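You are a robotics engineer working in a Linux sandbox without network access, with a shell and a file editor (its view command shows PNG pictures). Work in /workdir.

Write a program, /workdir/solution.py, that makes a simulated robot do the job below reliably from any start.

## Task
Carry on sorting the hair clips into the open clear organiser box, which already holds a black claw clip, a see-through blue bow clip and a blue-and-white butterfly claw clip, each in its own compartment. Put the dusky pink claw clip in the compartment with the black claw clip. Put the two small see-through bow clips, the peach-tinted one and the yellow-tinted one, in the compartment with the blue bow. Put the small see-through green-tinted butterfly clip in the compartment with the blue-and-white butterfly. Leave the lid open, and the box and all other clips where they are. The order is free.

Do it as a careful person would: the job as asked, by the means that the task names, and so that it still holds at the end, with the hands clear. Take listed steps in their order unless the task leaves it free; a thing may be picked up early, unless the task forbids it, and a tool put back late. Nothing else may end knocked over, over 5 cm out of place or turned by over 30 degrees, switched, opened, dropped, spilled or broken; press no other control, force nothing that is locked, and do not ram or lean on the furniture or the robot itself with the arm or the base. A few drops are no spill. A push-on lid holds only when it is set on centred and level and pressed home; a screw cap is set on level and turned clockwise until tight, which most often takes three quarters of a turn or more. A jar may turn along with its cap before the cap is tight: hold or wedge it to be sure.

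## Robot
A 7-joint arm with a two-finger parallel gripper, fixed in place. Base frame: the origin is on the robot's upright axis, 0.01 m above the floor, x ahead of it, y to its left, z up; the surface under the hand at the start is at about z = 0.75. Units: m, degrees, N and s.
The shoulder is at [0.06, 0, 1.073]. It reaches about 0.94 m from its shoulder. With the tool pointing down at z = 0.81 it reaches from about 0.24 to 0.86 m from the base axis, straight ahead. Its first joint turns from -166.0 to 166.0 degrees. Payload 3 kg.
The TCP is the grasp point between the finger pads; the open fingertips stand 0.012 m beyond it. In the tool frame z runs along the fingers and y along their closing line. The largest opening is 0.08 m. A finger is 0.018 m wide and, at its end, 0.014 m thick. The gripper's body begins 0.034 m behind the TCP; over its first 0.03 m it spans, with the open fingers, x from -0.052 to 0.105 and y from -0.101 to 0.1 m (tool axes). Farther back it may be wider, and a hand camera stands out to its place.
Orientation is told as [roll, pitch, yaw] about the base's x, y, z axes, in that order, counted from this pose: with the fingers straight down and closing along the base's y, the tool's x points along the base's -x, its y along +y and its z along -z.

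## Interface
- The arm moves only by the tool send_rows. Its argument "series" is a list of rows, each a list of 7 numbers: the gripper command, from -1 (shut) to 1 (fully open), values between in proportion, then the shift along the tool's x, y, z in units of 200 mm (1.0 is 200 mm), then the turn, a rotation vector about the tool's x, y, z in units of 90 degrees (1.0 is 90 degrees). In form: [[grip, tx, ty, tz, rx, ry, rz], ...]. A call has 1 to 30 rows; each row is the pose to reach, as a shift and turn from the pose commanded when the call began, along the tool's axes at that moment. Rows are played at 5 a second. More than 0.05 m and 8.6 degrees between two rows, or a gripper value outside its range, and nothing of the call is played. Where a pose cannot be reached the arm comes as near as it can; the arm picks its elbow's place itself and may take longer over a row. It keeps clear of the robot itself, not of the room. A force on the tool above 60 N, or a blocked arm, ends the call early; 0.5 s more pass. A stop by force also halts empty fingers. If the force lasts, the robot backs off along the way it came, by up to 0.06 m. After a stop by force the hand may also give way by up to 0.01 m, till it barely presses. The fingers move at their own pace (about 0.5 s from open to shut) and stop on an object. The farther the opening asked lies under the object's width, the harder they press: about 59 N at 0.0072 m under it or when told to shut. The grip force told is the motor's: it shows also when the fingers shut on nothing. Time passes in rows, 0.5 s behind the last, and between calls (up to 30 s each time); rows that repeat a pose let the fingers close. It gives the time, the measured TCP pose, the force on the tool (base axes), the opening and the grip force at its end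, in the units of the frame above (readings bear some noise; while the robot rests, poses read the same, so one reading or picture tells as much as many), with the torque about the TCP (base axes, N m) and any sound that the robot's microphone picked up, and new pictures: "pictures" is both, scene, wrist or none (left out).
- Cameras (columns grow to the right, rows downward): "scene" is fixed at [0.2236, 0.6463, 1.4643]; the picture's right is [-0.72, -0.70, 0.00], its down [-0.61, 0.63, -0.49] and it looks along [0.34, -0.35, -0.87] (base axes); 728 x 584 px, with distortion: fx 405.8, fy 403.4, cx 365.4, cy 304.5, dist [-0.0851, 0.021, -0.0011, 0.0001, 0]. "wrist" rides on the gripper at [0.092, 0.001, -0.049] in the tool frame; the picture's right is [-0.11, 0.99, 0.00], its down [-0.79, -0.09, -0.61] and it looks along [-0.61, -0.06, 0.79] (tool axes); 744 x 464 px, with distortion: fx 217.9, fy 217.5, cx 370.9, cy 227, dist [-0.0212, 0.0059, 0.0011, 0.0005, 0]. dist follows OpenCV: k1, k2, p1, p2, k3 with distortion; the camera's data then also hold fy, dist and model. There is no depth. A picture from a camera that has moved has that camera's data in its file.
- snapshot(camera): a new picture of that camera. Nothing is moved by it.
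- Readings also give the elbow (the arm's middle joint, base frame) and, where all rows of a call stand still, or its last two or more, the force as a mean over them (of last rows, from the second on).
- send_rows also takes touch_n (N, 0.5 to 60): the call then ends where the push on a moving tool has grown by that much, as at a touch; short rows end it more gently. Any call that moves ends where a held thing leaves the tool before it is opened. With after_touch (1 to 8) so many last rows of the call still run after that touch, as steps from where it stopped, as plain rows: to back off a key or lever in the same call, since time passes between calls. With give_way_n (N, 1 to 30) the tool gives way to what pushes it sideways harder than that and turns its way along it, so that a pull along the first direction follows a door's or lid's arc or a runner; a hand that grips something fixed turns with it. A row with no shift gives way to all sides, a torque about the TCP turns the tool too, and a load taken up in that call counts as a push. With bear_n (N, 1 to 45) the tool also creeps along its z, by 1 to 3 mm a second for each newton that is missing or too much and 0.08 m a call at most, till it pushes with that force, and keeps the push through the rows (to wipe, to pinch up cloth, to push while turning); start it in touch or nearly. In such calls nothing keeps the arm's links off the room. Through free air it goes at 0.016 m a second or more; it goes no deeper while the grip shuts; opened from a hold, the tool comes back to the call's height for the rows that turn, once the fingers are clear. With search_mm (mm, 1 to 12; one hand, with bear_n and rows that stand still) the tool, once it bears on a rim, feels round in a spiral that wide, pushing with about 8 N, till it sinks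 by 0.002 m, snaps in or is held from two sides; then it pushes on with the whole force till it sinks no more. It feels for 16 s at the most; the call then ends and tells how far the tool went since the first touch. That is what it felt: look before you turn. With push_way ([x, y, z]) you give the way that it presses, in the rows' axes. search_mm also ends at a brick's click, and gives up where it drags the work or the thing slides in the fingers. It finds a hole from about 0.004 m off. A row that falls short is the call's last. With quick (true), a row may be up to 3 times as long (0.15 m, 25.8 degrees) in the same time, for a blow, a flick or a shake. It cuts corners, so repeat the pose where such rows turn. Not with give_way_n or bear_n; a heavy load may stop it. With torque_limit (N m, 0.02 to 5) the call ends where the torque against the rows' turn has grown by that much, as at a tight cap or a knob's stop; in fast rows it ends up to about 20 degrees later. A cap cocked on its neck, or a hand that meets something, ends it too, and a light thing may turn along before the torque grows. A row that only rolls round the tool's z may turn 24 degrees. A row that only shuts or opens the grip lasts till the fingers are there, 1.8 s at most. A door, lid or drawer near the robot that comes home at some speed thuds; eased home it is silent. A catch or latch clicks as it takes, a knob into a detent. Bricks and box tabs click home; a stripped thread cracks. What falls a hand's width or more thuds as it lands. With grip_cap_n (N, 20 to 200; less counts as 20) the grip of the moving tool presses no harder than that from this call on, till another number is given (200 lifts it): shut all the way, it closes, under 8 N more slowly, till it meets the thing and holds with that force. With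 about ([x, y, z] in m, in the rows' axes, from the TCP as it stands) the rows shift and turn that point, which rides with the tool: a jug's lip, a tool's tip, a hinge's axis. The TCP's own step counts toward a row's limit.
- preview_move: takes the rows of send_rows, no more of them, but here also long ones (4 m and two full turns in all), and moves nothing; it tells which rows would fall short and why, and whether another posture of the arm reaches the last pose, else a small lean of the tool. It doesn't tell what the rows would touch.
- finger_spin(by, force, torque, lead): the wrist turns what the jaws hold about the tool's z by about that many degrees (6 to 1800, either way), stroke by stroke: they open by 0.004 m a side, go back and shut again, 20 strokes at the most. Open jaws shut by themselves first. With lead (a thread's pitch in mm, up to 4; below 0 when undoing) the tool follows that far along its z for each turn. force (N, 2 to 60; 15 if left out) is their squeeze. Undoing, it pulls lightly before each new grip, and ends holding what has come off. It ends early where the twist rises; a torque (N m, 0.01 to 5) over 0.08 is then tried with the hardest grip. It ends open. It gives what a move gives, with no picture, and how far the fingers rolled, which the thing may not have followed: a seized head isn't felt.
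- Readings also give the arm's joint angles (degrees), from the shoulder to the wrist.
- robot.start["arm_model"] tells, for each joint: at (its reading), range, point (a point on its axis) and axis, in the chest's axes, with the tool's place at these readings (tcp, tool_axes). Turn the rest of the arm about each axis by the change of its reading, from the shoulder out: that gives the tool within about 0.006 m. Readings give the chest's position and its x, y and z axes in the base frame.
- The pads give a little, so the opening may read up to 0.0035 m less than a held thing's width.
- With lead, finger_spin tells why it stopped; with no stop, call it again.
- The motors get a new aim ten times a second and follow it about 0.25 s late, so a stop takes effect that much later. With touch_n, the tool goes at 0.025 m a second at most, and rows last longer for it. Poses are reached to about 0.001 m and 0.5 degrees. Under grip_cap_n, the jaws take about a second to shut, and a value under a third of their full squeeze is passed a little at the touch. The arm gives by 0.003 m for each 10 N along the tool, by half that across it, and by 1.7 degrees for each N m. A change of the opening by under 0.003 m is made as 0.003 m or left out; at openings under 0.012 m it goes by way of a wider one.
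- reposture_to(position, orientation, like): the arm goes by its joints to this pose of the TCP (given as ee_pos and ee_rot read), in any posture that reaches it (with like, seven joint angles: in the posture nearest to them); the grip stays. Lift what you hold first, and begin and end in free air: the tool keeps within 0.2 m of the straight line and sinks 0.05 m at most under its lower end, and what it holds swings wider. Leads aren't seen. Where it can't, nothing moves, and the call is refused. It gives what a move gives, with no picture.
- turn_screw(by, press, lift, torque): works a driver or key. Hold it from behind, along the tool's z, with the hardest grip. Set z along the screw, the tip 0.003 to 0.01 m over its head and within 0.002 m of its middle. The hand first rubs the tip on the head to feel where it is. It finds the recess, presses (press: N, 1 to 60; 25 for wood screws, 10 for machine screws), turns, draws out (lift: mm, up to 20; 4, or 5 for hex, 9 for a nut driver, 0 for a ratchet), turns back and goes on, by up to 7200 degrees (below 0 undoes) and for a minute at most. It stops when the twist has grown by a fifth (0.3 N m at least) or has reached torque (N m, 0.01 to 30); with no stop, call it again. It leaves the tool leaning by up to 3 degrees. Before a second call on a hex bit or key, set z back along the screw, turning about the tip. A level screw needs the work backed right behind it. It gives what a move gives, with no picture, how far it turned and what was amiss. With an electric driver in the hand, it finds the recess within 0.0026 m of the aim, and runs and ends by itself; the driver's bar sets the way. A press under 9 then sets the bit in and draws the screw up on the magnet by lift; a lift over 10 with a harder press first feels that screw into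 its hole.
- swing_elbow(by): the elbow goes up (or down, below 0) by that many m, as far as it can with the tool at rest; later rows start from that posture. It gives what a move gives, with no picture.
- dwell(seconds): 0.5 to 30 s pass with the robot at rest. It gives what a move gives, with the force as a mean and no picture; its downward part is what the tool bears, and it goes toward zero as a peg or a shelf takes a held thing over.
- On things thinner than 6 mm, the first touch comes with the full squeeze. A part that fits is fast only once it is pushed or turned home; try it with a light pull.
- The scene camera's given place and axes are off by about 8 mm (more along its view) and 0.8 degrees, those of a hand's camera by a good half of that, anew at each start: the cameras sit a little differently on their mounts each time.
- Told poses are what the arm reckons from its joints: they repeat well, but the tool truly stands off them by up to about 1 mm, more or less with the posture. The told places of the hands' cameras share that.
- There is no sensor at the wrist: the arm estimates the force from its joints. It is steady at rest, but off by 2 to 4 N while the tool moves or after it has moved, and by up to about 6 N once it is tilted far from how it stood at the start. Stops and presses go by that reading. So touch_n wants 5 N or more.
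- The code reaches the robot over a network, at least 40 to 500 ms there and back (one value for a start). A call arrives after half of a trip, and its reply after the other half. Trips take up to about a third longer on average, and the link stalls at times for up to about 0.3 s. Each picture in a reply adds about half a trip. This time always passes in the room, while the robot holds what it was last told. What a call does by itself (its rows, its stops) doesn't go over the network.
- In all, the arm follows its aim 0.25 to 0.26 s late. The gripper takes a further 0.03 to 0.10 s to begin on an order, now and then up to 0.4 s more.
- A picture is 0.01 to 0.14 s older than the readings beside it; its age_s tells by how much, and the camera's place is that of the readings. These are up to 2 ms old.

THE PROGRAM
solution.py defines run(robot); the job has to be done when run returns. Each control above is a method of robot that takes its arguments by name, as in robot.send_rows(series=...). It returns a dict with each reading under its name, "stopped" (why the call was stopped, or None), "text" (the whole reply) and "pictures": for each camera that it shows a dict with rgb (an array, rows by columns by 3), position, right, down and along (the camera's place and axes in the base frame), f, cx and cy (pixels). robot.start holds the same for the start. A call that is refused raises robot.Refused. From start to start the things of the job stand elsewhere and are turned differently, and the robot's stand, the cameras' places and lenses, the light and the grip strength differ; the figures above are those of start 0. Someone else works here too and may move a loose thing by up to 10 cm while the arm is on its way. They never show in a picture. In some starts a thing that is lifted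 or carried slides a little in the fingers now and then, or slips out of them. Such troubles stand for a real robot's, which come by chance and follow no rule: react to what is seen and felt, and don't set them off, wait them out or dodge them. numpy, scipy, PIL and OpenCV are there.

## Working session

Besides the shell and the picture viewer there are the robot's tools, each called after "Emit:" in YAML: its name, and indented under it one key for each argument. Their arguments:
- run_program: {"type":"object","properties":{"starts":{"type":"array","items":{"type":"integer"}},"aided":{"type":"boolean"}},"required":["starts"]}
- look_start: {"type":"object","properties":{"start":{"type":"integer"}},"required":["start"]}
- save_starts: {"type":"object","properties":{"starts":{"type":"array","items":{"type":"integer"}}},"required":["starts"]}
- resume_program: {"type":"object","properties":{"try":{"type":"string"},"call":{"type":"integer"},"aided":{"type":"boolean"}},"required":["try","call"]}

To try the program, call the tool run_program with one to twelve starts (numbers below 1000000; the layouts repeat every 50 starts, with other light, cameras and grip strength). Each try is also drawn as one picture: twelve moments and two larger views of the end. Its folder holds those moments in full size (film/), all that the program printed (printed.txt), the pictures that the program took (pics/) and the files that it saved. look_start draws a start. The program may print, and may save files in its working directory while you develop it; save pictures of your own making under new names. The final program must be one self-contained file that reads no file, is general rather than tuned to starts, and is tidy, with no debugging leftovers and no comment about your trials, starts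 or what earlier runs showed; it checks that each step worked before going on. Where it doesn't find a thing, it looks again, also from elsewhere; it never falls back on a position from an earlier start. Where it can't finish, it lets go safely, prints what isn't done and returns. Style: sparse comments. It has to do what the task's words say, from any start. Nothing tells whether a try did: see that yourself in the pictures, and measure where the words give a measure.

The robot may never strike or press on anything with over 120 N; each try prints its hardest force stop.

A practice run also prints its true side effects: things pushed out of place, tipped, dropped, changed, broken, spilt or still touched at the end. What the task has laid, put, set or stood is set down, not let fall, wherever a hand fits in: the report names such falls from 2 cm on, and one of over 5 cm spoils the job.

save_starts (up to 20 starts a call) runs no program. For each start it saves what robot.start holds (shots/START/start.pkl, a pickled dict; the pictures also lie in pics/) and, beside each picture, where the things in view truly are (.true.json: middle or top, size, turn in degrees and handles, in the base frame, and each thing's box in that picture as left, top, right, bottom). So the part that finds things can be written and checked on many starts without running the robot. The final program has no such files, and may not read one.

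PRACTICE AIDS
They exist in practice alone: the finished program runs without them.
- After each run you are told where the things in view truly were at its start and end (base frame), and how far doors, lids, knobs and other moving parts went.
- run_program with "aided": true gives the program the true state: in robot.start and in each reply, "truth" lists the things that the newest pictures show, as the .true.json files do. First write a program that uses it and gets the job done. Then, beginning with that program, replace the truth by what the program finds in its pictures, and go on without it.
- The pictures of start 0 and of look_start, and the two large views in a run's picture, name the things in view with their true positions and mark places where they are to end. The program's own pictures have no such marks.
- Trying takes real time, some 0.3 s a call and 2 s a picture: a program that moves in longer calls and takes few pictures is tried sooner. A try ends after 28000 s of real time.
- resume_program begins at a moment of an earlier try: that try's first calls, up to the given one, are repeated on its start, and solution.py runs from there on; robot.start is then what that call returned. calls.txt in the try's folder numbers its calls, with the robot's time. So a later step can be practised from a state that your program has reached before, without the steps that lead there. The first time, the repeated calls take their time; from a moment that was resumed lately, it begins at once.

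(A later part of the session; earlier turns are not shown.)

```bash
cd /workdir && cat src/e_clips.py src/f_plan.py
```

```text
# ---------------------------------------------------------------- the clips

WING_HEIGHT = 0.008
# One wing's bright edge line in mm, from the knot outward; the other wing is its mirror image.
WINGS = {
    "peach bow": [(3, 1.7), (11, 1.7), (12.7, -1), (12.3, -4), (10.5, -7), (8, -7.3), (9, -10.7), (7.3, -12),
                  (4.3, -8.7), (2, -1), (2, 3.5), (6.5, 10.5), (10.3, 11.6), (13.5, 7), (13.7, 3.3), (11, 1.7)],
    "yellow bow": [(3, 1.7), (12, 1.7), (14, -1), (14, -4.3), (12, -6.7), (9.3, -6.7), (10, -11), (8, -11.7),
                   (4.7, -8.5), (2, -1), (2, 4.7), (7.3, 10.7), (11.7, 11.7), (15, 7.3), (15.2, 3.7), (12, 1.7)],
    "green butterfly": [(3, -0.6), (12, -0.6), (13.3, -3.5), (12.3, -8), (11, -9.7), (7.5, -9.3), (2, -3.3),
                        (1.7, 1.7), (7.3, 9.3), (11.3, 10.2), (14, 5), (14.7, 1.5), (12, -0.6)],
}
BAR = corners((-0.0125, 0.0125), (-0.003, 0.003), (-0.008, -0.0025))
# The bar's tint against the desk (redness, blueness): bare, and through a wing.
TINTS = {"peach bow": [(0.165, -0.145), (0.076, -0.03)],
         "yellow bow": [(0.088, -0.8), (0.024, -0.05)],
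         "green butterfly": [(-0.072, -0.2), (-0.026, -0.06)]}
PASS_MARKS = {"peach bow": 0.47, "yellow bow": 0.39, "green butterfly": 0.4}
# How a clip can rest: its roll about the bar, and the height of its knot.
FACES = {"upright": (0, WING_HEIGHT), "tilted": (-43, 0.0085), "flipped": (176, 0.002)}
BOWS = ("peach bow", "yellow bow")
BUTTERFLY = "green butterfly"
CLAW = "pink claw"
PINK = 0.15
FINE = 0.0006
HALF_PATTERN = 36

Clip = collections.namedtuple("Clip", "name middle yaw outline flat")


class Patch:
    """A picture laid flat on a sheet, and how it differs from the bare desk around."""

    def __init__(self, view, sheet):
        flat, self.seen = view.sample(sheet.points())
        mm = 0.001 / sheet.step
        self.desk = np.log(cv2.medianBlur(flat.astype(np.uint8), min(int(100 * mm) | 1, 255)) + np.float32(8))
        logs = np.log(flat + 8)
        fine = blur(logs, 1.2 * mm)
        self.lines = blur(logs.mean(-1), 0.4 * mm) - blur(logs.mean(-1), 1.5 * mm)
        self.busy = np.sqrt(blur(((fine - blur(logs, 3 * mm)) ** 2).mean(-1), 2 * mm))
        red, green, blue = np.moveaxis(fine - self.desk, -1, 0)
        self.light, self.red, self.blue = (red + green + blue) / 3, red - green, blue - (red + green) / 2


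def spots(view, desk):
    """Small things that lie by themselves, as (likeness, is pink and solid, place)."""
    place, axes = view.pose()
    height = place[2] - desk
    sheet = Sheet(at_height(place + 0.6 * height * axes[:, 2], desk + WING_HEIGHT), 1.5 * height, 0.0015)
    patch = Patch(view, sheet)
    lumps = blur(np.minimum(patch.busy, 0.04), 6)
    peaks = (lumps == ndimage.maximum_filter(lumps, 11)) & (lumps > 0.006)
    pink = blur(np.float32(patch.red > PINK), 7)
    peaks = (peaks & (pink < 0.3)) | ((pink == ndimage.maximum_filter(pink, 11)) & (pink > 0.6))
    peaks &= np.ptp(patch.desk - np.median(patch.desk[patch.seen], axis=0), axis=-1) < 0.2
    slope = slopes(patch.light)
    offsets = corners(*[range(-24, 25)] * 2).astype(int)
    span = np.hypot(*offsets.T) * sheet.step
    found = []
    for cell in np.argwhere(peaks[24:-24, 24:-24]) + 24:
        solid = pink[tuple(cell)] > 0.6
        core = tuple((cell + offsets[span < 0.014]).T)
        ring = tuple((cell + offsets[np.abs(span - (0.034 if solid else 0.028)) < 0.002]).T)
        if not patch.seen[core].all() or patch.seen[ring].mean() < 0.6:
            continue
        if solid:
            likeness = pink[tuple(cell)] - 3 * (patch.red[ring] > PINK).mean() - (patch.light[ring] < -0.5).mean()
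        else:
            straight = abs((slope[core] ** 2).sum()) / (np.abs(slope[core]) ** 2).sum()
            likeness = 1 - np.percentile(patch.busy[ring], 60) / min(np.percentile(patch.busy[core], 40), 0.02)
            likeness -= 3 * (patch.light[core] < -0.55).mean() + 3 * max(straight - 0.6, 0)
        found.append((likeness, solid, sheet.point(cell[::-1])))
    return found


def soften(tint):
    tint = tint * np.float32([2.5, 1])
    return tint / np.sqrt((tint ** 2).sum(-1, keepdims=True) + 0.09)


def wing_edges(name):
    return [np.pad(WINGS[name], ((0, 0), (0, 1))) * [0.001 * side, 0.001, 0] for side in (-1, 1)]


def clip_patterns(name, face, yaw, sight):
    """Edge lines, tint and see-through area of a clip, as a camera in that direction sees them on a sheet."""
    roll, height = FACES[face]
    axes = turn("xz", (roll, yaw))

    def cells(points):
        points = points @ axes.T + (height - WING_HEIGHT) * UP
        return np.int32(np.round(16 * (HALF_PATTERN + (points - points[:, 2:] * sight / sight[2])[:, :2] / FINE)))

    wings = [cells(edge) for edge in wing_edges(name)]
    layers = np.zeros((3, 2 * HALF_PATTERN + 1, 2 * HALF_PATTERN + 1), np.uint8)
    cv2.fillPoly(layers[0], wings, 255, cv2.LINE_AA, 4)
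    cv2.polylines(layers[1], wings, False, 255, 2, cv2.LINE_AA, 4)
    cv2.fillConvexPoly(layers[2], cv2.convexHull(cells(BAR)), 255, cv2.LINE_AA, 4)
    inside, edge, bar = np.float32(layers) / 255
    lines = np.maximum(0.4 * inside, edge)
    lines = (blur(lines, 0.8) - blur(lines, 2.5)) * (1 - cv2.dilate(bar, None) * (face == "flipped"))
    cover = inside * (face != "flipped")
    tint = blur(np.dstack([bar * (1 - cover), bar * cover]), 2.2) @ np.float32(TINTS[name])
    return lines, soften(tint), inside * (1 - cv2.dilate(bar, None, iterations=3))


def match_wings(views, guess, desk, names, within):
    """The see-through clip near the guess whose edge lines and tinted bar fit best, and by how much it passes."""
    sheet = Sheet(at_height(guess, desk + WING_HEIGHT), 0.052, FINE)
    middles = sheet.points()[HALF_PATTERN:-HALF_PATTERN, HALF_PATTERN:-HALF_PATTERN]
    near = np.uint8(np.linalg.norm(middles - sheet.centre, axis=-1) < within)
    sights = [view.pose()[0] - sheet.centre for view in views]
    patches = [Patch(view, sheet) for view in views]
    lines = np.dstack([np.tanh(p.lines / 0.04) * p.seen for p in patches])
    tint = np.dstack([soften(np.dstack([p.red * p.seen, p.blue * p.seen])) for p in patches])
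    opaque = np.dstack([np.float32(np.abs(p.light + 0.07) > 0.3) for p in patches])
    disc = np.float32(np.hypot(*np.indices((2 * HALF_PATTERN + 1,) * 2) - HALF_PATTERN) < 0.018 / FINE)
    line_power, tint_power = (cv2.matchTemplate((m ** 2).sum(-1), disc, cv2.TM_CCORR) + 20 for m in (lines, tint))

    def fit(name, face, yaw):
        patterns = [np.dstack(layers) for layers in zip(*(clip_patterns(name, face, yaw, s) for s in sights))]
        sums = [cv2.matchTemplate(m, p, cv2.TM_CCORR) for m, p in zip((lines, tint, opaque), patterns)]
        marks = (sums[0] / np.sqrt(line_power * (patterns[0] ** 2).sum())
                 + 0.8 * sums[1] / (tint_power + (patterns[1] ** 2).sum()) - 0.3 * sums[2] / (patterns[2].sum() + 1))
        _, mark, _, cell = cv2.minMaxLoc(marks, near)
        return mark, name, face, yaw, cell

    fits = []
    for name, face in itertools.product(WINGS, FACES):
        rough = max(fit(name, face, yaw) for yaw in range(0, 360, 12))[3]
        fits.append(max(fit(name, face, rough + more) for more in range(-6, 7, 3)))
    trace("match", guess, [(f[0], f[1][:3], f[2][:2]) for f in sorted(fits)[:-4:-1]])

    def margin(this):
        outdone = any(other[0] > this[0] + 0.02 and apart(other[4], this[4]) * FINE < 0.012 for other in fits)
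        return this[0] - PASS_MARKS[this[1]] - 0.1 * outdone - (this[1] not in names)

    _, name, face, yaw, cell = best = max(fits, key=margin)
    middle = sheet.point(np.add(cell, HALF_PATTERN))
    edges = [np.linspace(edge[:-1], edge[1:], 5).reshape(-1, 3) for edge in [*wing_edges(name), BAR]]
    outline = middle + np.vstack(edges) @ turn("xz", (FACES[face][0], yaw)).T
    return Clip(name, middle, yaw, outline, face != "tilted"), margin(best)


def nearest_piece(mask, least):
    """The piece of the mask, of at least that many cells, that lies nearest to its middle."""
    labels, count = ndimage.label(mask)
    pieces = [labels == k for k in 1 + np.flatnonzero(np.bincount(labels.ravel())[1:] >= least)]
    piece = min(pieces, key=lambda p: np.linalg.norm(np.argwhere(p).mean(0) - len(p) / 2), default=mask & False)
    return ndimage.binary_fill_holes(piece)


def carve(views, sheet, masks, heights):
    """For each cell of the sheet: at how many of these heights it falls inside every view's mask."""
    depth = 0
    for z in heights:
        inside = True
        for view, mask in zip(views, masks):
            place = view.pose()[0]
            zoom = cv2.getRotationMatrix2D(tuple(sheet.cell(place)), 0, (place[2] - z) / (place[2] - sheet.centre[2]))
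            inside = inside & (cv2.warpAffine(np.float32(mask), zoom, mask.shape) > 0.5)
        depth = depth + inside
    return depth


def measure_claw(views, guess, desk):
    """The dusky pink claw clip near the guess, or None. Its breadth is taken where it is narrowest."""
    sheet = Sheet(at_height(guess, desk + 0.014), 0.075, FINE)
    masks, shades = [], []
    for view in views:
        patch = Patch(view, sheet)
        pink = ndimage.binary_opening((patch.red > PINK) & patch.seen, iterations=2)
        glint = ndimage.binary_dilation(pink, iterations=8) & (patch.light > 0.45)
        masks.append(nearest_piece(pink | glint, 0.0005 / FINE ** 2))
        shades.append(patch.light[masks[-1]])
    depth = carve(views, sheet, masks, desk + np.arange(0.002, 0.036, 0.002))
    outline = sheet.point(np.argwhere(depth >= 3)[:, ::-1])
    if len(outline) < 0.0005 / FINE ** 2:
        return None
    yaws = np.arange(0, 180, 2)
    breadths = np.array([np.ptp(outline @ heading(yaw + 90)) for yaw in yaws])
    yaw = yaws[ndimage.gaussian_filter1d(breadths, 3, mode="wrap").argmin()]
    local = outline @ turn("z", yaw)
    length, breadth, _ = np.ptp(local, axis=0)
    trace("claw", yaw, length, breadth, depth.max(), np.median(np.concatenate(shades)))
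    if breadth < 0.025 or length > 0.05 or np.median(np.concatenate(shades)) > -0.1:
        return None
    return Clip(CLAW, turn("z", yaw) @ (local.min(0) + local.max(0)) / 2, yaw, outline, False)


def read_homes(views, box):
    """For each clip: its compartment's middle along the box, and the end (in v) that is still free."""
    def in_all_views(height, value):
        patches = [Patch(view, Sheet(box.point([0, 0, height]), 0.15, 0.0015, box.yaw)) for view in views]
        least = np.min([np.where(patch.seen, value(patch), 1.0) for patch in patches], axis=0)
        least = blur(np.float32(np.maximum(least, 0)), 3)[72:129]
        return np.array([least[:, k - 5:k + 6].max(1) for k in np.round(100 + MIDDLES / 0.0015).astype(int)])

    homes, free = {}, list(range(len(MIDDLES)))
    for names, height, value, least in (([CLAW], 0.014, lambda p: -p.light, 0.2),
                                        ([BUTTERFLY], 0.033, lambda p: p.blue - p.red, 0.05),
                                        (BOWS, 0.01, lambda p: p.blue - p.red, 0.018)):
        strength = in_all_views(height, value)
        k = max(free, key=lambda k: strength[k].max())
        trace("homes", names[0], np.round(strength.max(1), 3), strength[k].argmax() * 1.5 - 42)
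        if strength[k].max() < least:
            return None
        free.remove(k)
        homes.update({name: (MIDDLES[k], -1 if strength[k].argmax() > 24 else 1) for name in names})
    return homes



def difference(before, after, sheet):
    """How much fine detail has changed between two pictures from the same place."""
    (old, seen), (new, still_seen) = (view.sample(sheet.points()) for view in (before, after))
    change = (np.log(new + 8) - np.log(old + 8)) * (seen & still_seen)[..., None]
    return np.sqrt(blur(((blur(change, 1.2) - blur(change, 6)) ** 2).sum(-1), 5))


def has_arrived(before, after, box, middle, end):
    """Whether something new shows in the free end of the compartment."""
    sheet = Sheet(box.point([middle, 0.016 * end, 0.008]), 0.05, 0.001, box.yaw)
    trace("change", difference(before, after, sheet)[26:75, 42:59].max())
    return difference(before, after, sheet)[26:75, 42:59].max() > 0.07


def new_things(views_before, views_after, centre):
    """Places that have changed as seen from every side, the plainest first."""
    sheet = Sheet(centre, 0.16, 0.001)
    change = blur(np.min([difference(*pair, sheet) for pair in zip(views_before, views_after)], axis=0), 4)
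    peaks = (change == ndimage.maximum_filter(change, 25)) & (change > 1.5 * np.median(change[change > 0]))
    trace("new things", np.median(change), np.sort(change[peaks])[::-1][:6])
    return sheet.points()[peaks][np.argsort(-change[peaks])]

# ---------------------------------------------------------------- room for the hand

Grasp = collections.namedtuple("Grasp", "tcp angles opening width square")


def clutter(views, sheet, desk):
    """For each cell: 0 on bare desk, else how bad a touch is. Flat clips look dark or faint, and don't tip."""
    patches = [Patch(view, sheet) for view in views]
    faint = [p.busy > max(0.016, 3 * np.median(p.busy[p.seen])) for p in patches]
    dark = [p.light < -0.5 for p in patches]
    bold = [((np.hypot(p.red, 0.7 * p.blue) > 0.06) & (p.light > -0.7)) | (p.light > 0.18) for p in patches]
    return np.max([weight * (carve(views, sheet, [mask | ~p.seen for mask, p in zip(masks, patches)],
                                   desk + np.arange(0.003, 0.016, 0.003)) > 0)
                   for weight, masks in ((0.12, faint), (0.3, dark), (1.0, bold))], axis=0).astype(np.float32)


def hand_is_clear(tcp, axes, box):
    """Whether the low parts of the hand, other than the fingertips, keep off the desk and the box."""
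    shanks = corners((-0.011, 0.011), np.linspace(-0.05, 0.05, 5), [-0.021])
    body = corners((-0.025, 0.025), np.linspace(-0.102, 0.102, 21), [-0.034])
    camera = corners(np.linspace(0.03, 0.115, 9), (-0.024, 0.024), [-0.034])
    tips = tcp + corners((-0.009, 0.009), (-0.036, 0.036), [TIP]) @ axes.T
    hand = tcp + np.vstack([shanks, body, camera]) @ axes.T
    heights = box.local(hand)[:, 2]
    return heights.min() > 0.018 and box.gap(np.vstack([hand[heights < RIM + 0.002], tips])).min() > 0.001


def hand_poses(clip, box):
    """For each closing direction: how far it is from across the clip, and the most upright pose with room."""
    aim = at_height(clip.middle, box.centre[2] + TIP + (CLAW_GRIP if clip.name == CLAW else 0.0))
    lean = least_lean(aim)
    aim = within_reach(aim, lean, 0.7195)
    lowest, highest = ([-95, lean - 1, -11], [195, max(lean + 4, 22), 11]) if lean else ([-95, -22, -22], [195, 22, 22])
    for yaw in [bearing(aim) + 180, *(clip.yaw + np.arange(0, 360, 10))]:
        for nod in sorted(range(-45, 46, 3), key=abs):
            axes = turn("ZY", (yaw, nod)) @ TOOL_DOWN
            angles = tool_angles(aim, axes)
            tcp = aim - UP * ((corners((-0.009, 0.009), [0], [TIP]) @ axes[2]).min() + TIP)
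            if (lowest < angles).all() and (angles < highest).all() and hand_is_clear(tcp, axes, box):
                yield abs(wrap(yaw - clip.yaw, 180)), yaw, tcp, angles
                break


def grasp_options(clip, box):
    """Ways to take the clip, each with a price and the cells its fingers sweep. Only square ones fit the box."""
    for askew, yaw, tcp, angles in hand_poses(clip, box):
        level, tilt = turn("z", yaw), np.hypot(*angles[1:])
        x, y, _ = ((clip.outline - tcp) @ level).T
        for offset in (0.0,) if least_lean(tcp) else (0.0, 0.003, -0.003, 0.006, -0.006):
            between = y[np.abs(x - offset - np.clip(x.mean(), -0.01, 0.01)) < 0.011]
            if len(between) < len(y) / 6:
                continue
            width = np.ptp(between) + 0.0005
            price = 0 if askew < 1 and clip.flat else 35 * clip.flat if askew > 89 else 60
            square = price < 60 and tilt < 13 and offset == 0
            price += tilt + 8000 * abs(offset) + 50 * (not square)
            place = tcp + level @ [offset, (between.min() + between.max()) / 2, 0]
            for room, more in ((0.014, 0), (0.007, 20), (0.004, 50)):
                sweep = np.outer([-1, 1], np.linspace(width / 2, (width + room) / 2 + 0.015, 12)).ravel()
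                swept = place + corners(np.linspace(-0.009, 0.009, 10), sweep, [0]) @ level.T
                yield price + more, Grasp(place, angles, width + room, width, square), swept


def choose_grasp(clip, box, views, failed):
    """The best grasp, and how close its fingers come to other things."""
    sheet = Sheet(at_height(clip.middle, box.centre[2] + WING_HEIGHT), 0.09, 0.001)
    others = np.ones((sheet.size,) * 2, np.uint8)
    cv2.fillConvexPoly(others, cv2.convexHull(np.int32(np.round(sheet.cell(clip.outline)))), 0)
    away = ndimage.distance_transform_edt(others) - (5 if clip.name == CLAW else 0)
    harm = clutter(views, sheet, box.centre[2])
    harm = blur(harm * (away > np.where(harm > 0.2, 2, 7)), 1.5)
    choices = []
    for price, grasp, swept in grasp_options(clip, box):
        touched = ndimage.map_coordinates(harm, sheet.cell(swept).T[::-1], order=1)
        price += 400 * touched.max() + 300 * touched.mean() + abs(grasp.angles[0] - 60) / 100
        price += 60 * sum(apart(grasp.tcp, old.tcp) < 0.008 and abs(wrap(grasp.angles[0] - old.angles[0], 180)) < 12
                          for old in failed)
        choices.append((price, grasp, touched.max()))
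    if not choices:
        raise Setback("no room for the hand at the " + clip.name)
    trace("grasp", [(round(p), np.round(g.angles).tolist(), g.opening, g.square, t) for p, g, t in sorted(choices, key=lambda c: c[0])[:1]])
    return min(choices, key=lambda choice: choice[0])[1:]


def open_place(near, box, views):
    """A place on bare desk close by, where the upright hand has room all round."""
    sheet = Sheet(at_height(near, box.centre[2] + WING_HEIGHT), 0.25, 0.002)
    points = sheet.points()
    taken = ndimage.binary_opening(clutter(views, sheet, box.centre[2]) > 0, border_value=1)
    room = ndimage.distance_transform_edt(np.pad(~taken, 1))[1:-1, 1:-1] * sheet.step
    radii = np.linalg.norm((points - SHOULDER)[..., :2], axis=-1)
    lacks = (10 * np.maximum(0.05 - room, 0) + 3 * np.maximum(0.125 - box.gap(points), 0)
             + 10 * np.maximum(np.abs(radii - 0.61) - 0.165, 0))
    cost = lacks + np.linalg.norm(points - near, axis=-1) + (room < 0.03)
    return points.reshape(-1, 3)[cost.argmin()]


def release_offset(width, height, lean):
    """How far toward an end of its compartment the fingers may stand with their tips at that height."""
    depth = RIM - height
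    finger = np.interp(depth, (0.018, 0.033), (0.015, 0.0264))
    return 0.044 - (width + 0.003) / 2 - finger - np.sin(np.radians(lean)) * max(depth - TIP, 0)
```

```bash
cd /workdir && cat src/g_job.py
```

```text
# ---------------------------------------------------------------- the job

Lead = collections.namedtuple("Lead", "place names trust")
LAST_RESORT, POSSIBLE, LIKELY, NEW_THING = range(4)


class Job:
    def __init__(self, robot):
        self.arm = Arm(robot)
        self.left = [*BOWS, BUTTERFLY, CLAW]
        self.box = self.homes = self.pile = self.pile_views = self.taken_from = None
        self.box_untouched = True
        self.failed_grasps = []

    def level(self, place, height):
        return at_height(place, self.box.centre[2] + height)

    def find_box(self):
        first = bearing(self.arm.tcp)
        for distance, swings, least in ((0.62, (0, -35, 35, 70, -70), 0.55),
                                        (0.56, (-87, -52, -17, 17, 52, 87), 0.45),
                                        (0.68, (105, 75, 50, 25, 0, -25, -50, -75, -105), 0.45)):
            for swing in swings:
                way = np.clip(first + swing, -150, 150)
                view = self.arm.look_from(polar(distance, way, 1.0), 0)
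                centre, yaw = search_box([view], polar(distance + 0.1, way, 0), 0.4, DESK_HEIGHTS[2:7:2],
                                         way - 90 + np.arange(-54, 55, 3))
                box, share = Box(centre, yaw).settled([view], height_known=False)
                trace("sweep", swing, box.centre, box.yaw, share)
                if share > least and self.measure_box(box):
                    return
        raise GiveUp("the box was not found")

    def measure_box(self, rough):
        """Looks from four sides, which also tells how the camera really sits on the hand."""
        arm = self.arm
        above = at_height(rough.centre, DESK_HEIGHTS.mean() + 0.14)
        views = [arm.look_from(above - 0.03 * tool_axes(above, spin)[:, 0], spin) for spin in (-90, 0, 90, 180)]
        for _ in range(2):
            pads = pad_corners(views)
            fit_mount(views[0], pads)
        for view in views:
            view.clear = view.clear_of_hand()
        box = Box(*search_box(views, rough.centre, 0.2, DESK_HEIGHTS, rough.yaw + np.arange(-3, 4, 1.5)))
        box, share = box.fitted(views, pads)[0].settled(views)[0].fitted(views, pads)
        homes = read_homes(views, box)
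        trace("box", box.centre, box.yaw, share, arm.mount)
        if share < 0.55 or not homes:
            arm.mount[:] = 0
            return False
        self.box, self.homes = box, homes
        return True

    def two_views(self, place, height, back=0.0):
        """Pictures from opposite sides, with the hand drawn back toward the camera's side by so much."""
        views = {spin: self.arm.look_from(self.level(place, height) + back * tool_axes(place, spin)[:, 0], spin)
                 for spin in ((90, -90) if self.arm.angles[0] > 0 else (-90, 90))}
        return [views[90], views[-90]]

    def may_lie_at(self, place):
        on_desk = self.box.gap(place) > 0.002 and self.box.local(place)[:2].max() < 0.18
        return on_desk and 0.27 < radius(place) < 0.94 and apart(place, self.box.centre) < 0.57

    def leads_in(self, views):
        leads = []
        for likeness, solid, place in sorted((spot for view in views for spot in spots(view, self.box.centre[2])),
                                             key=lambda spot: 2 * max(apart(spot[2], self.box.centre), 0.42) - spot[0]):
            if likeness > 0.25 and self.may_lie_at(place) and all(apart(place, lead.place) > 0.022 for lead in leads):
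                leads.append(Lead(place, [CLAW] if solid else list(WINGS), LIKELY if likeness > 0.5 else POSSIBLE))
                trace("lead", likeness, solid, place)
        return leads

    def survey(self, stations):
        way = bearing(self.box.centre)
        return self.leads_in([self.arm.look_from(self.level(polar(distance, way + swing, 0), 0.19), spin)
                              for distance, swing, spin in stations])

    def look_around(self, lead):
        """Leads for a clip that is no longer where it was: new things in the pile, lone things, any clutter."""
        leads, small = [], len(lead.names) == 1 and CLAW not in lead.names
        if len(lead.names) == 1 and apart(lead.place, self.pile) < 0.2:
            places = new_things(self.pile_views, self.two_views(self.pile, 0.13, 0.03), self.pile)
            places = [place for place in places if self.may_lie_at(place)]
            leads += [Lead(place, lead.names, POSSIBLE) for place in places[:2]]
            doubtful = [Lead(place, lead.names, NEW_THING) for place in places[:1] if small]
        else:
            doubtful = []
        views = self.two_views(lead.place, 0.17, 0.03)
        leads += [new._replace(trust=POSSIBLE) for new in self.leads_in(views) if apart(new.place, lead.place) < 0.2]
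        sheet = Sheet(self.level(lead.place, WING_HEIGHT), 0.2, 0.002)
        crowded = ndimage.uniform_filter(np.float32(clutter(views, sheet, self.box.centre[2]) > 0), 25) > 0.08
        places = sorted(sheet.points()[::25, ::25][crowded[::25, ::25]], key=lambda place: apart(place, lead.place))
        return leads + doubtful + [Lead(place, lead.names, LAST_RESORT) for place in places
                                   if apart(place, lead.place) < 0.14 and self.may_lie_at(place) and len(lead.names) == 1]

    def inspect(self, lead):
        """The clip that lies at the lead, or None, and the pictures of it."""
        views, desk = self.two_views(lead.place, HOVER), self.box.centre[2]
        if CLAW in lead.names:
            clip = measure_claw(views, lead.place, desk)
            if clip:
                views += self.views_from_above(clip.middle)
                clip = measure_claw(views, clip.middle, desk)
            return clip, views
        if lead.trust == NEW_THING:
            clip, margin = max((match_wings(views, lead.place, desk + raised, lead.names, 0.014)
                                for raised in (0.0, 0.003, 0.006, 0.009)), key=lambda match: match[1])
            return clip if margin > -0.1 else None, views
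        clip, margin = match_wings(views, lead.place, desk, self.left, 0.04)
        return clip if margin > 0 else None, views

    def views_from_above(self, place):
        return self.two_views(place, HOVER + 0.01, -0.06)

    def pick(self, clip, grasp):
        arm = self.arm
        leeway = (0.004 if clip.name == CLAW else 0.0025) + 0.0015 * len(self.failed_grasps)
        self.failed_grasps.append(grasp)
        arm.opening = grasp.opening
        arm.move(self.level(grasp.tcp, HOVER + headroom(grasp.angles) / 2), grasp.angles)
        arm.move(grasp.tcp + 0.026 * UP, grasp.angles, step=0.015)
        if clip.name == CLAW:
            arm.feel(grasp.tcp, grasp.angles)
        else:
            arm.feel(grasp.tcp - 0.006 * UP, grasp.angles)
            arm.rise(arm.tcp[2] + 0.0007)
        trace("down", clip.name, arm.tcp - grasp.tcp)
        if arm.tcp[2] > grasp.tcp[2] + 0.002 + leeway:
            raise Setback("the fingers met something on the way down")
        arm.jaws(0)
        trace("shut", clip.name, arm.width, grasp.width, peek=clip.name)
        if not arm.holding():
            raise Setback("the fingers shut on nothing")
        if grasp.square and abs(arm.width - grasp.width) > leeway or arm.width > grasp.width + 0.002 + leeway:
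            arm.jaws(grasp.opening)
            raise Setback("the clip does not sit right in the fingers")
        self.taken_from = grasp._replace(tcp=arm.tcp)
        arm.rise(grasp.tcp[2] + CARRY, step=0.01)
        self.check_hold()

    def check_hold(self):
        if not self.arm.holding():
            raise Setback("the clip has slipped out")

    def carry(self, goal, angles):
        """Keeps low and passes in front of the box, so that nothing can fall into a wrong compartment."""
        arm = self.arm
        for place, spin in ((arm.tcp, arm.angles[0]), (goal, angles[0])):
            u, v, h = self.box.local(place)
            if v > FRONT + 0.005:
                corner = self.box.point([1.1 * u, FRONT, h])
                arm.move(corner, upright(corner, spin), step=0.03)
        arm.move(goal, angles, step=0.03)
        self.check_hold()

    def lift_clear(self):
        self.arm.rise(self.box.centre[2] + HOVER + min(headroom(self.arm.angles), 0.03))
        self.arm.opening = 0.08

    def set_down(self, place, angles):
        """A clip that was taken up with another lean hangs lower at one end, so it is let go higher."""
        arm, grasp = self.arm, self.taken_from
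        dip = 0.024 * np.sin(np.radians(abs(grasp.angles[1] - angles[1])))
        arm.feel(at_height(place, grasp.tcp[2] + 0.002 + dip), angles)
        trace("set down", arm.tcp - grasp.tcp, arm.width, arm.stopped)
        arm.jaws(max(arm.width, grasp.width) + 0.01)
        self.lift_clear()

    def shift(self, place):
        angles = np.minimum(self.taken_from.angles, [360, 25, 90])
        self.arm.move(at_height(place, self.arm.tcp[2]), angles, step=0.015)
        self.set_down(place, angles)

    def refit_box(self, view):
        """Follows the box if it has been nudged; a poor fit counts for little."""
        old = self.box
        box, share = old.fitted([view], height_known=False)
        trace("refit", old.local(box.centre), box.yaw - old.yaw, share)
        if share < 0.4:
            views = [self.arm.look_from(old.point([0, FRONT / 2, 0.16]), spin) for spin in (0, 90)]
            found = search_box(views, old.centre, 0.25, old.centre[2:], old.yaw + np.arange(-30, 31, 1.5))
            box, share = Box(*found).settled(views)
            if share < 0.45:
                raise Setback("the box is not where it was")
        weight = 1.0 if share > 0.8 or apart(box.centre, old.centre) > 0.004 else 0.3
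        self.box = Box(self.level(old.centre + weight * (box.centre - old.centre), 0),
                       old.yaw + weight * (box.yaw - old.yaw))

    def release_height(self, name):
        """How far above the desk the fingertips let go: just over what already lies in the compartment."""
        if name in BOWS:
            return 0.02 if self.box_untouched else 0.029
        return 0.034 if name == CLAW else 0.038

    def put_in(self, name):
        arm, (middle, end), height = self.arm, self.homes[name], self.release_height(name)
        grip = TIP + (CLAW_GRIP if name == CLAW else 0.0)
        over = RIM + grip + 0.008
        lean = least_lean(self.box.point([middle, 0, height + TIP]))
        along = end * min(release_offset(arm.width, height, lean), 0.013)

        def pose(aside, v, h):
            place = self.box.point([middle + aside, v, h])
            return place, np.array([90 + wrap(self.box.yaw - bearing(place) - 90, 180), lean, 0.0])

        self.carry(*pose(0, FRONT, grip + CARRY))
        arm.rise(self.box.centre[2] + over)
        self.box_untouched = False
        arm.move(*pose(0, along, over), step=0.03)
        before = arm.look()
        self.refit_box(before)
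        for aside in (0.0, 0.003, -0.003, 0.006, -0.006):
            arm.move(*pose(aside, along, over), step=0.01)
            self.check_hold()
            arm.feel(*pose(aside, along, height + TIP))
            trace("lowered", name, self.box.local(arm.tcp) - [middle, 0, TIP], arm.width, arm.stopped, peek=name)
            depth = DIVIDER_TOP + grip - self.box.local(arm.tcp)[2]
            if depth > (0.02 if name == CLAW else 0.01) or not arm.holding():
                break
            arm.rise(self.box.centre[2] + over)
        else:
            raise Setback("the clip does not go in")
        arm.jaws(arm.width + 0.0033)
        arm.rise(self.box.centre[2] + over, step=0.01)
        after = arm.look()
        trace("placed", name, peek=name)
        self.lift_clear()
        if not has_arrived(before, after, self.box, middle, end):
            raise Setback("the clip does not show in its compartment")
        self.left.remove(name)
        self.refit_box(after)

    def fetch(self, clip, views):
        """Puts the clip away or, where the hand can't take it squarely, on a better place: a new lead."""
        grasp, closeness = choose_grasp(clip, self.box, views, self.failed_grasps)
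        if closeness > 0.05 and len(views) == 2:
            grasp, _ = choose_grasp(clip, self.box, views + self.views_from_above(clip.middle), self.failed_grasps)
        if grasp.square:
            self.pick(clip, grasp)
            self.put_in(clip.name)
            self.failed_grasps.clear()
            return []
        place = open_place(clip.middle, self.box, self.two_views(clip.middle, 0.2, 0.05))
        self.pick(clip, grasp)
        self.shift(place)
        self.failed_grasps.pop()
        return [Lead(place, [clip.name], LIKELY)]

    def follow(self, lead):
        """Deals with one lead, and returns the leads that come of it."""
        try:
            clip, views = self.inspect(lead)
            if clip is None:
                return self.look_around(lead) if lead.trust == LIKELY else []
            known, lead = lead.names == [clip.name], Lead(clip.middle, [clip.name], LIKELY)
            if clip.name == BUTTERFLY and self.box_untouched and not known:
                return [lead]
            return self.fetch(clip, views)
        except Setback as setback:
            print("Trying again:", setback)
            trace("SETBACK", setback, self.box.local(self.arm.tcp))
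            self.free_hand()
            return [lead._replace(place=self.arm.tcp)]

    def free_hand(self):
        """Puts back what is still held, and lifts the hand clear."""
        arm, grasp = self.arm, self.taken_from
        with contextlib.suppress(Setback):
            if arm.holding():
                arm.rise(self.box.centre[2] + HOVER + 0.005)
                self.carry(grasp.tcp + CARRY * UP, grasp.angles)
                self.set_down(grasp.tcp, grasp.angles)
        with contextlib.suppress(Setback):
            self.lift_clear()

    def urgency(self, lead):
        """A bow goes in first, while the hand can reach deepest into its compartment."""
        return lead.trust == LAST_RESORT, min(self.left.index(name) for name in lead.names if name in self.left)

    def do(self):
        self.find_box()
        self.pile = self.box.point([0.01, FRONT - 0.025, WING_HEIGHT])
        self.pile_views = self.two_views(self.pile, 0.13, 0.03)
        for stations in SURVEYS:
            leads = self.survey(stations)
            for _ in range(60):
                leads = sorted((lead for lead in leads if set(lead.names) & set(self.left)), key=self.urgency)
                if not leads:
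                    break
                leads = self.follow(leads[0]) + leads[1:]
            if not self.left:
                return


def run(robot):
    job = Job(robot)
    try:
        job.do()
    except (GiveUp, Setback, robot.Refused) as reason:
        print("Stopping:", reason)
    if job.box:
        with contextlib.suppress(GiveUp, Setback, robot.Refused):
            job.free_hand()
            job.arm.rise(job.box.centre[2] + 0.2)
    for name in job.left:
        print(f"Not done: the {name} clip was not seen to end in its compartment.")
```

Emit:
run_program:
  starts: [13,62,22,0,60]
  aided: true

```text
start 13: the program ran to its end; ended at 602 s after 355 calls; force stops 0; side effects: green butterfly hair clip was let fall 2 cm into its place; picture: runs/016_start13/film.png
truly, at the start (base frame, m): pink claw hair clip middle [0.614, 0.496, 0.774], turned -18.0 degrees; organiser box first compartment top [0.73, 0.409, 0.771], turned -77.0 degrees; peach bow hair clip middle [0.525, 0.404, 0.774], turned 2.0 degrees; organiser box third compartment top [0.747, 0.336, 0.771], turned -77.0 degrees; green butterfly hair clip middle [0.618, 0.627, 0.774], turned 116.0 degrees; organiser box fifth compartment top [0.764, 0.263, 0.771], turned -77.0 degrees; yellow bow hair clip middle [0.62, 0.711, 0.774], turned -125.0 degrees; cream spotted bow hair clip middle [0.522, 0.237, 0.777], turned 5.0 degrees; silver bow hair clip middle [0.513, 0.207, 0.775], turned -34.0 degrees; pink bear hair clip middle [0.545, 0.271, 0.776], turned -82.0 degrees; cream spotted bow hair clip jaw middle [0.518, 0.238, 0.77], turned to -0.0 degrees (shut 0.0, open 24.0); long pale pink hair clip middle [0.567, 0.254, 0.774], turned 8.0 degrees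; black flat hair clip jaw middle [0.589, 0.306, 0.779], turned to -0.0 degrees (shut 0.0, open 26.0); blue star hair clip middle [0.58, 0.282, 0.775], turned -93.0 degrees; black flat hair clip middle [0.594, 0.299, 0.776], turned -33.0 degrees; lilac flower hair clip middle [0.596, 0.256, 0.781], turned 18.0 degrees
truly, at the end (base frame, m): pink claw hair clip middle [0.721, 0.404, 0.777], turned 10.0 degrees; organiser box first compartment top [0.73, 0.408, 0.771], turned -77.0 degrees; peach bow hair clip middle [0.74, 0.323, 0.786], turned 28.0 degrees; organiser box third compartment top [0.747, 0.335, 0.771], turned -77.0 degrees; green butterfly hair clip middle [0.741, 0.258, 0.777], turned 91.0 degrees; organiser box fifth compartment top [0.765, 0.262, 0.771], turned -77.0 degrees; yellow bow hair clip middle [0.737, 0.335, 0.775], turned -177.0 degrees; clear organiser box middle [0.748, 0.316, 0.795], turned -77.0 degrees; blue bow hair clip middle [0.765, 0.341, 0.783], turned -85.0 degrees; yellow bow hair clip jaw middle [0.737, 0.336, 0.781], turned to -0.0 degrees (shut 0.0, open 24.0); blue butterfly claw hair clip jaw middle [0.779, 0.265, 0.794], turned to -0.0 degrees (shut 0.0, open 52.0); yellow box handle middle [0.829, 0.335, 0.799], turned to 0.4 degrees (shut 0.0, open 90.0); pink claw hair clip jaw middle [0.72, 0.407, 0.791], turned to -0.0 degrees (shut 0.0, open 52.0); black claw hair clip jaw middle [0.756, 0.414, 0.785], turned to -0.0 degrees (shut 0.0, open 52.0); organiser box lid middle [0.853, 0.341, 0.799], turned to 194.0 degrees (shut 0.0, open 194.0); blue butterfly claw hair clip middle [0.779, 0.265, 0.781], turned -97.0 degrees
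truly, parts that move: cream spotted bow hair clip jaw turns from 0 (shut) to 24 (open) degrees: -0 at the start, -0 to -0 on the way, -0 at the end; black flat hair clip jaw turns from 0 (shut) to 26 (open) degrees: -0 at the start, -0 to -0 on the way, -0 at the end; pink claw hair clip jaw turns from 0 (shut) to 52 (open) degrees: -0 at the start, -0 to -0 on the way, -0 at the end; clear shell hair clip jaw turns from 0 (shut) to 24 (open) degrees: -0 at the start, -0 to -0 on the way, -0 at the end; pink bear hair clip jaw turns from 0 (shut) to 24 (open) degrees: -0 at the start, -0 to -0 on the way, -0 at the end; blue star hair clip jaw turns from 0 (shut) to 24 (open) degrees: -0 at the start, -0 to -0 on the way, -0 at the end; pink plush hair clip jaw turns from 0 (shut) to 24 (open) degrees: -0 at the start, -0 to -0 on the way, -0 at the end; pink flat hair clip jaw turns from 0 (shut) to 26 (open) degrees: -0 at the start, -0 to -0 on the way, -0 at the end
Trying again: the fingers shut on nothing
Trying again: stopped in row 4: the held thing left the tool; the commanded pose is now the measured one
Trying again: stopped in row 9: the held thing left the tool; the commanded pose is now the measured one
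Trying again: the clip does not sit right in the fingers

start 62: the program ran to its end; ended at 269 s after 148 calls; force stops 0; side effects: green butterfly hair clip was let fall 3 cm into its place; picture: runs/016_start62/film.png
truly, at the start (base frame, m): pink claw hair clip middle [0.672, 0.34, 0.757], turned -16.0 degrees; organiser box first compartment top [0.772, 0.239, 0.754], turned -93.0 degrees; peach bow hair clip middle [0.581, 0.409, 0.757], turned 19.0 degrees; organiser box third compartment top [0.768, 0.164, 0.754], turned -93.0 degrees; green butterfly hair clip middle [0.692, 0.471, 0.757], turned -93.0 degrees; organiser box fifth compartment top [0.765, 0.089, 0.754], turned -93.0 degrees; yellow bow hair clip middle [0.59, 0.351, 0.757], turned 168.0 degrees; white plush rabbit middle [0.58, -0.041, 0.767]; pink plush hair clip jaw middle [0.671, -0.03, 0.784], turned to -0.0 degrees (shut 0.0, open 24.0); pink flat hair clip jaw middle [0.588, 0.047, 0.762], turned to -0.0 degrees (shut 0.0, open 26.0); pink flat hair clip middle [0.582, 0.043, 0.757], turned -151.0 degrees; blue flat hair clip jaw middle [0.592, 0.039, 0.756], turned to -0.0 degrees (shut 0.0, open 26.0); pink plush hair clip middle [0.675, -0.029, 0.78], turned 0.0 degrees; blue flat hair clip middle [0.587, 0.033, 0.752], turned -129.0 degrees; silver bow hair clip middle [0.551, 0.1, 0.758], turned -19.0 degrees; pink plush middle [0.679, -0.019, 0.764]
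truly, at the end (base frame, m): pink claw hair clip middle [0.761, 0.238, 0.76], turned -9.0 degrees; organiser box first compartment top [0.774, 0.239, 0.754], turned -93.0 degrees; peach bow hair clip middle [0.767, 0.161, 0.76], turned 69.0 degrees; organiser box third compartment top [0.769, 0.164, 0.754], turned -93.0 degrees; green butterfly hair clip middle [0.753, 0.089, 0.76], turned -103.0 degrees; organiser box fifth compartment top [0.765, 0.089, 0.754], turned -93.0 degrees; yellow bow hair clip middle [0.741, 0.167, 0.758], turned 161.0 degrees; pink claw hair clip jaw middle [0.761, 0.241, 0.774], turned to -0.0 degrees (shut 0.0, open 52.0); black claw hair clip jaw middle [0.797, 0.238, 0.768], turned to -0.0 degrees (shut 0.0, open 52.0); black claw hair clip middle [0.795, 0.238, 0.759], turned -96.0 degrees; blue bow hair clip middle [0.788, 0.165, 0.767], turned -104.0 degrees; yellow bow hair clip jaw middle [0.741, 0.168, 0.764], turned to -0.0 degrees (shut 0.0, open 24.0); clear organiser box middle [0.765, 0.146, 0.778], turned -93.0 degrees; yellow box handle middle [0.848, 0.141, 0.782], turned to 0.4 degrees (shut 0.0, open 90.0); organiser box lid middle [0.873, 0.14, 0.782], turned to 194.0 degrees (shut 0.0, open 194.0); frosted flat hair clip jaw middle [0.66, 0.175, 0.756], turned to -0.0 degrees (shut 0.0, open 26.0)
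truly, parts that move: pink plush hair clip jaw turns from 0 (shut) to 24 (open) degrees: -0 at the start, -0 to -0 on the way, -0 at the end; pink flat hair clip jaw turns from 0 (shut) to 26 (open) degrees: -0 at the start, -0 to -0 on the way, -0 at the end; blue flat hair clip jaw turns from 0 (shut) to 26 (open) degrees: -0 at the start, -0 to -0 on the way, -0 at the end; pink basket left handle turns from 0 (shut) to 100 (open) degrees: -0 at the start, -0 to -0 on the way, -0 at the end; blue butterfly claw hair clip jaw turns from 0 (shut) to 52 (open) degrees: -0 at the start, -0 to -0 on the way, -0 at the end; stapler arm turns from 0 (shut) to 9 (open) degrees: -0 at the start, -0 to -0 on the way, -0 at the end; pink claw hair clip jaw turns from 0 (shut) to 52 (open) degrees: -0 at the start, -0 to -0 on the way, -0 at the end; black flat hair clip jaw turns from 0 (shut) to 26 (open) degrees: -0 at the start, -0 to -0 on the way, -0 at the end

start 22: the program ran to its end; ended at 291 s after 181 calls; force stops 0; side effects: green butterfly hair clip was let fall 3 cm into its place; picture: runs/016_start22/film.png
truly, at the start (base frame, m): pink claw hair clip middle [0.76, -0.196, 0.761], turned -71.0 degrees; organiser box first compartment top [0.781, -0.337, 0.758], turned -139.0 degrees; peach bow hair clip middle [0.698, -0.148, 0.762], turned -143.0 degrees; organiser box third compartment top [0.724, -0.386, 0.758], turned -139.0 degrees; green butterfly hair clip middle [0.949, -0.101, 0.762], turned -49.0 degrees; organiser box fifth compartment top [0.667, -0.435, 0.758], turned -139.0 degrees; yellow bow hair clip middle [0.603, -0.149, 0.762], turned 32.0 degrees; cream spotted bow hair clip middle [0.502, -0.278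, 0.764], turned -42.0 degrees; silver bow hair clip middle [0.456, -0.314, 0.762], turned -45.0 degrees; pink bear hair clip middle [0.543, -0.272, 0.763], turned -131.0 degrees; long pale pink hair clip middle [0.545, -0.301, 0.761], turned -41.0 degrees; blue star hair clip middle [0.574, -0.292, 0.762], turned -142.0 degrees; black flat hair clip jaw middle [0.594, -0.286, 0.77], turned to -0.0 degrees (shut 0.0, open 26.0); lilac flower hair clip middle [0.566, -0.321, 0.768], turned -30.0 degrees; blue star hair clip jaw middle [0.573, -0.29, 0.757], turned to -0.0 degrees (shut 0.0, open 24.0); black flat hair clip middle [0.594, -0.293, 0.765], turned -82.0 degrees
truly, at the end (base frame, m): pink claw hair clip middle [0.771, -0.327, 0.764], turned -53.0 degrees; organiser box first compartment top [0.781, -0.337, 0.758], turned -139.0 degrees; peach bow hair clip middle [0.718, -0.382, 0.765], turned -148.0 degrees; organiser box third compartment top [0.724, -0.386, 0.758], turned -139.0 degrees; green butterfly hair clip middle [0.654, -0.423, 0.764], turned 5.0 degrees; organiser box fifth compartment top [0.667, -0.434, 0.758], turned -139.0 degrees; yellow bow hair clip middle [0.704, -0.361, 0.766], turned 25.0 degrees; pink claw hair clip jaw middle [0.772, -0.325, 0.778], turned to -0.0 degrees (shut 0.0, open 52.0); black claw hair clip jaw middle [0.796, -0.354, 0.773], turned to -0.0 degrees (shut 0.0, open 52.0); black claw hair clip middle [0.795, -0.352, 0.764], turned -142.0 degrees; blue bow hair clip middle [0.737, -0.399, 0.771], turned -148.0 degrees; clear organiser box middle [0.708, -0.395, 0.783], turned -139.0 degrees; yellow bow hair clip jaw middle [0.705, -0.364, 0.761], turned to -0.0 degrees (shut 0.0, open 24.0); yellow box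 handle middle [0.762, -0.458, 0.786], turned to 0.4 degrees (shut 0.0, open 90.0); organiser box lid middle [0.778, -0.477, 0.787], turned to 194.0 degrees (shut 0.0, open 194.0); blue butterfly claw hair clip jaw middle [0.677, -0.446, 0.782], turned to -0.0 degrees (shut 0.0, open 52.0)
truly, parts that move: black flat hair clip jaw turns from 0 (shut) to 26 (open) degrees: -0 at the start, -0 to -0 on the way, -0 at the end; blue star hair clip jaw turns from 0 (shut) to 24 (open) degrees: -0 at the start, -0 to -0 on the way, -0 at the end; frosted flat hair clip jaw turns from 0 (shut) to 26 (open) degrees: -0 at the start, -0 to -0 on the way, -0 at the end; pink flat hair clip jaw turns from 0 (shut) to 26 (open) degrees: -0 at the start, -0 to -0 on the way, -0 at the end; blue butterfly claw hair clip jaw turns from 0 (shut) to 52 (open) degrees: -0 at the start, -0 to -0 on the way, -0 at the end; yellow box handle turns from 0 (shut) to 90 (open) degrees: 0.3 at the start, 0.3 to 0.4 on the way, 0.4 at the end; organiser box lid turns from 0 (shut) to 194 (open) degrees: 194 at the start, 194 to 194 on the way, 194 at the end; black claw hair clip jaw turns from 0 (shut) to 52 (open) degrees: -0 at the start, -0 to -0 on the way, -0 at the end
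Trying again: the fingers shut on nothing

start 0: the program ran to its end; ended at 296 s after 173 calls; force stops 0; side effects: green butterfly hair clip was let fall 3 cm into its place; picture: runs/016_start0/film.png
truly, at the start (base frame, m): pink claw hair clip middle [0.647, 0.412, 0.756], turned -25.0 degrees; organiser box first compartment top [0.749, 0.305, 0.753], turned -88.0 degrees; peach bow hair clip middle [0.755, 0.561, 0.757], turned -103.0 degrees; organiser box third compartment top [0.752, 0.23, 0.753], turned -88.0 degrees; green butterfly hair clip middle [0.531, 0.542, 0.757], turned -171.0 degrees; organiser box fifth compartment top [0.755, 0.155, 0.753], turned -88.0 degrees; yellow bow hair clip middle [0.715, 0.615, 0.757], turned 143.0 degrees; clear shell hair clip middle [0.601, 0.497, 0.757], turned -66.0 degrees; pink claw hair clip jaw middle [0.648, 0.415, 0.77], turned to -0.0 degrees (shut 0.0, open 52.0)
truly, at the end (base frame, m): pink claw hair clip middle [0.738, 0.303, 0.759], turned -3.0 degrees; organiser box first compartment top [0.749, 0.305, 0.753], turned -88.0 degrees; peach bow hair clip middle [0.741, 0.228, 0.759], turned -93.0 degrees; organiser box third compartment top [0.752, 0.23, 0.753], turned -88.0 degrees; green butterfly hair clip middle [0.742, 0.153, 0.761], turned 62.0 degrees; organiser box fifth compartment top [0.755, 0.155, 0.753], turned -88.0 degrees; yellow bow hair clip middle [0.722, 0.228, 0.761], turned 98.0 degrees; pink claw hair clip jaw middle [0.738, 0.306, 0.773], turned to -0.0 degrees (shut 0.0, open 52.0); black claw hair clip jaw middle [0.775, 0.307, 0.768], turned to -0.0 degrees (shut 0.0, open 52.0); black claw hair clip middle [0.773, 0.307, 0.759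], turned -89.0 degrees; blue bow hair clip middle [0.77, 0.232, 0.766], turned -93.0 degrees; clear organiser box middle [0.75, 0.211, 0.778], turned -88.0 degrees; yellow bow hair clip jaw middle [0.725, 0.229, 0.756], turned to -0.0 degrees (shut 0.0, open 24.0); yellow box handle middle [0.832, 0.215, 0.781], turned to 0.4 degrees (shut 0.0, open 90.0); organiser box lid middle [0.857, 0.216, 0.782], turned to 194.0 degrees (shut 0.0, open 194.0); blue butterfly claw hair clip jaw middle [0.77, 0.155, 0.777], turned to -0.0 degrees (shut 0.0, open 52.0)
truly, parts that move: pink claw hair clip jaw turns from 0 (shut) to 52 (open) degrees: -0 at the start, -0 to -0 on the way, -0 at the end; black flat hair clip jaw turns from 0 (shut) to 26 (open) degrees: -0 at the start, -0 to -0 on the way, -0 at the end; pink bear hair clip jaw turns from 0 (shut) to 24 (open) degrees: -0 at the start, -0 to -0 on the way, -0 at the end; blue star hair clip jaw turns from 0 (shut) to 24 (open) degrees: -0 at the start, -0 to -0 on the way, -0 at the end; frosted flat hair clip jaw turns from 0 (shut) to 26 (open) degrees: -0 at the start, -0 to -0 on the way, -0 at the end; lilac flower hair clip jaw turns from 0 (shut) to 24 (open) degrees: -0 at the start, -0 to -0 on the way, -0 at the end; blue butterfly claw hair clip jaw turns from 0 (shut) to 52 (open) degrees: -0 at the start, -0 to -0 on the way, -0 at the end; yellow box handle turns from 0 (shut) to 90 (open) degrees: 0.3 at the start, 0.3 to 0.4 on the way, 0.4 at the end

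start 60: the program ran to its end; ended at 236 s after 130 calls; force stops 0; side effects: green butterfly hair clip was let fall 3 cm into its place; picture: runs/016_start60/film.png
truly, at the start (base frame, m): pink claw hair clip middle [0.659, 0.388, 0.764], turned -21.0 degrees; organiser box first compartment top [0.734, 0.274, 0.761], turned -82.0 degrees; peach bow hair clip middle [0.556, 0.377, 0.765], turned 114.0 degrees; organiser box third compartment top [0.745, 0.2, 0.761], turned -82.0 degrees; green butterfly hair clip middle [0.576, 0.557, 0.765], turned 37.0 degrees; organiser box fifth compartment top [0.756, 0.126, 0.761], turned -82.0 degrees; yellow bow hair clip middle [0.487, 0.436, 0.765], turned -61.0 degrees; clear shell hair clip middle [0.631, 0.505, 0.765], turned -96.0 degrees; pink claw hair clip jaw middle [0.66, 0.391, 0.778], turned to -0.0 degrees (shut 0.0, open 52.0); pink bear hair clip middle [0.552, 0.187, 0.766], turned -90.0 degrees; cream spotted bow hair clip middle [0.525, 0.156, 0.767], turned -2.0 degrees; black flat hair clip jaw middle [0.6, 0.215, 0.769], turned to -0.0 degrees (shut 0.0, open 26.0)
truly, at the end (base frame, m): pink claw hair clip middle [0.726, 0.271, 0.773], turned 1.0 degrees; organiser box first compartment top [0.734, 0.274, 0.761], turned -82.0 degrees; peach bow hair clip middle [0.729, 0.196, 0.768], turned 115.0 degrees; organiser box third compartment top [0.745, 0.2, 0.761], turned -82.0 degrees; green butterfly hair clip middle [0.724, 0.123, 0.767], turned 77.0 degrees; organiser box fifth compartment top [0.756, 0.126, 0.761], turned -82.0 degrees; yellow bow hair clip middle [0.741, 0.199, 0.775], turned -70.0 degrees; pink claw hair clip jaw middle [0.719, 0.273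, 0.785], turned to -0.0 degrees (shut 0.0, open 52.0); black claw hair clip jaw middle [0.756, 0.278, 0.775], turned to -0.0 degrees (shut 0.0, open 52.0); black claw hair clip middle [0.754, 0.277, 0.767], turned -85.0 degrees; blue bow hair clip middle [0.763, 0.204, 0.774], turned -89.0 degrees; clear organiser box middle [0.744, 0.181, 0.786], turned -82.0 degrees; yellow box handle middle [0.827, 0.193, 0.789], turned to 0.3 degrees (shut 0.0, open 90.0); organiser box lid middle [0.851, 0.196, 0.79], turned to 194.0 degrees (shut 0.0, open 194.0); blue butterfly claw hair clip jaw middle [0.771, 0.127, 0.785], turned to -0.0 degrees (shut 0.0, open 52.0); frosted flat hair clip jaw middle [0.639, 0.179, 0.764], turned to -0.0 degrees (shut 0.0, open 26.0)
truly, parts that move: pink claw hair clip jaw turns from 0 (shut) to 52 (open) degrees: -0 at the start, -0 to -0 on the way, -0 at the end; black flat hair clip jaw turns from 0 (shut) to 26 (open) degrees: -0 at the start, -0 to -0 on the way, -0 at the end; blue star hair clip jaw turns from 0 (shut) to 24 (open) degrees: -0 at the start, -0 to -0 on the way, -0 at the end; frosted flat hair clip jaw turns from 0 (shut) to 26 (open) degrees: -0 at the start, -0 to -0 on the way, -0 at the end; blue butterfly claw hair clip jaw turns from 0 (shut) to 52 (open) degrees: -0 at the start, -0 to -0 on the way, -0 at the end; yellow box handle turns from 0 (shut) to 90 (open) degrees: 0.3 at the start, 0.3 to 0.3 on the way, 0.3 at the end; organiser box lid turns from 0 (shut) to 194 (open) degrees: 194 at the start, 194 to 194 on the way, 194 at the end; black claw hair clip jaw turns from 0 (shut) to 52 (open) degrees: -0 at the start, -0 to -0 on the way, -0 at the end
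```

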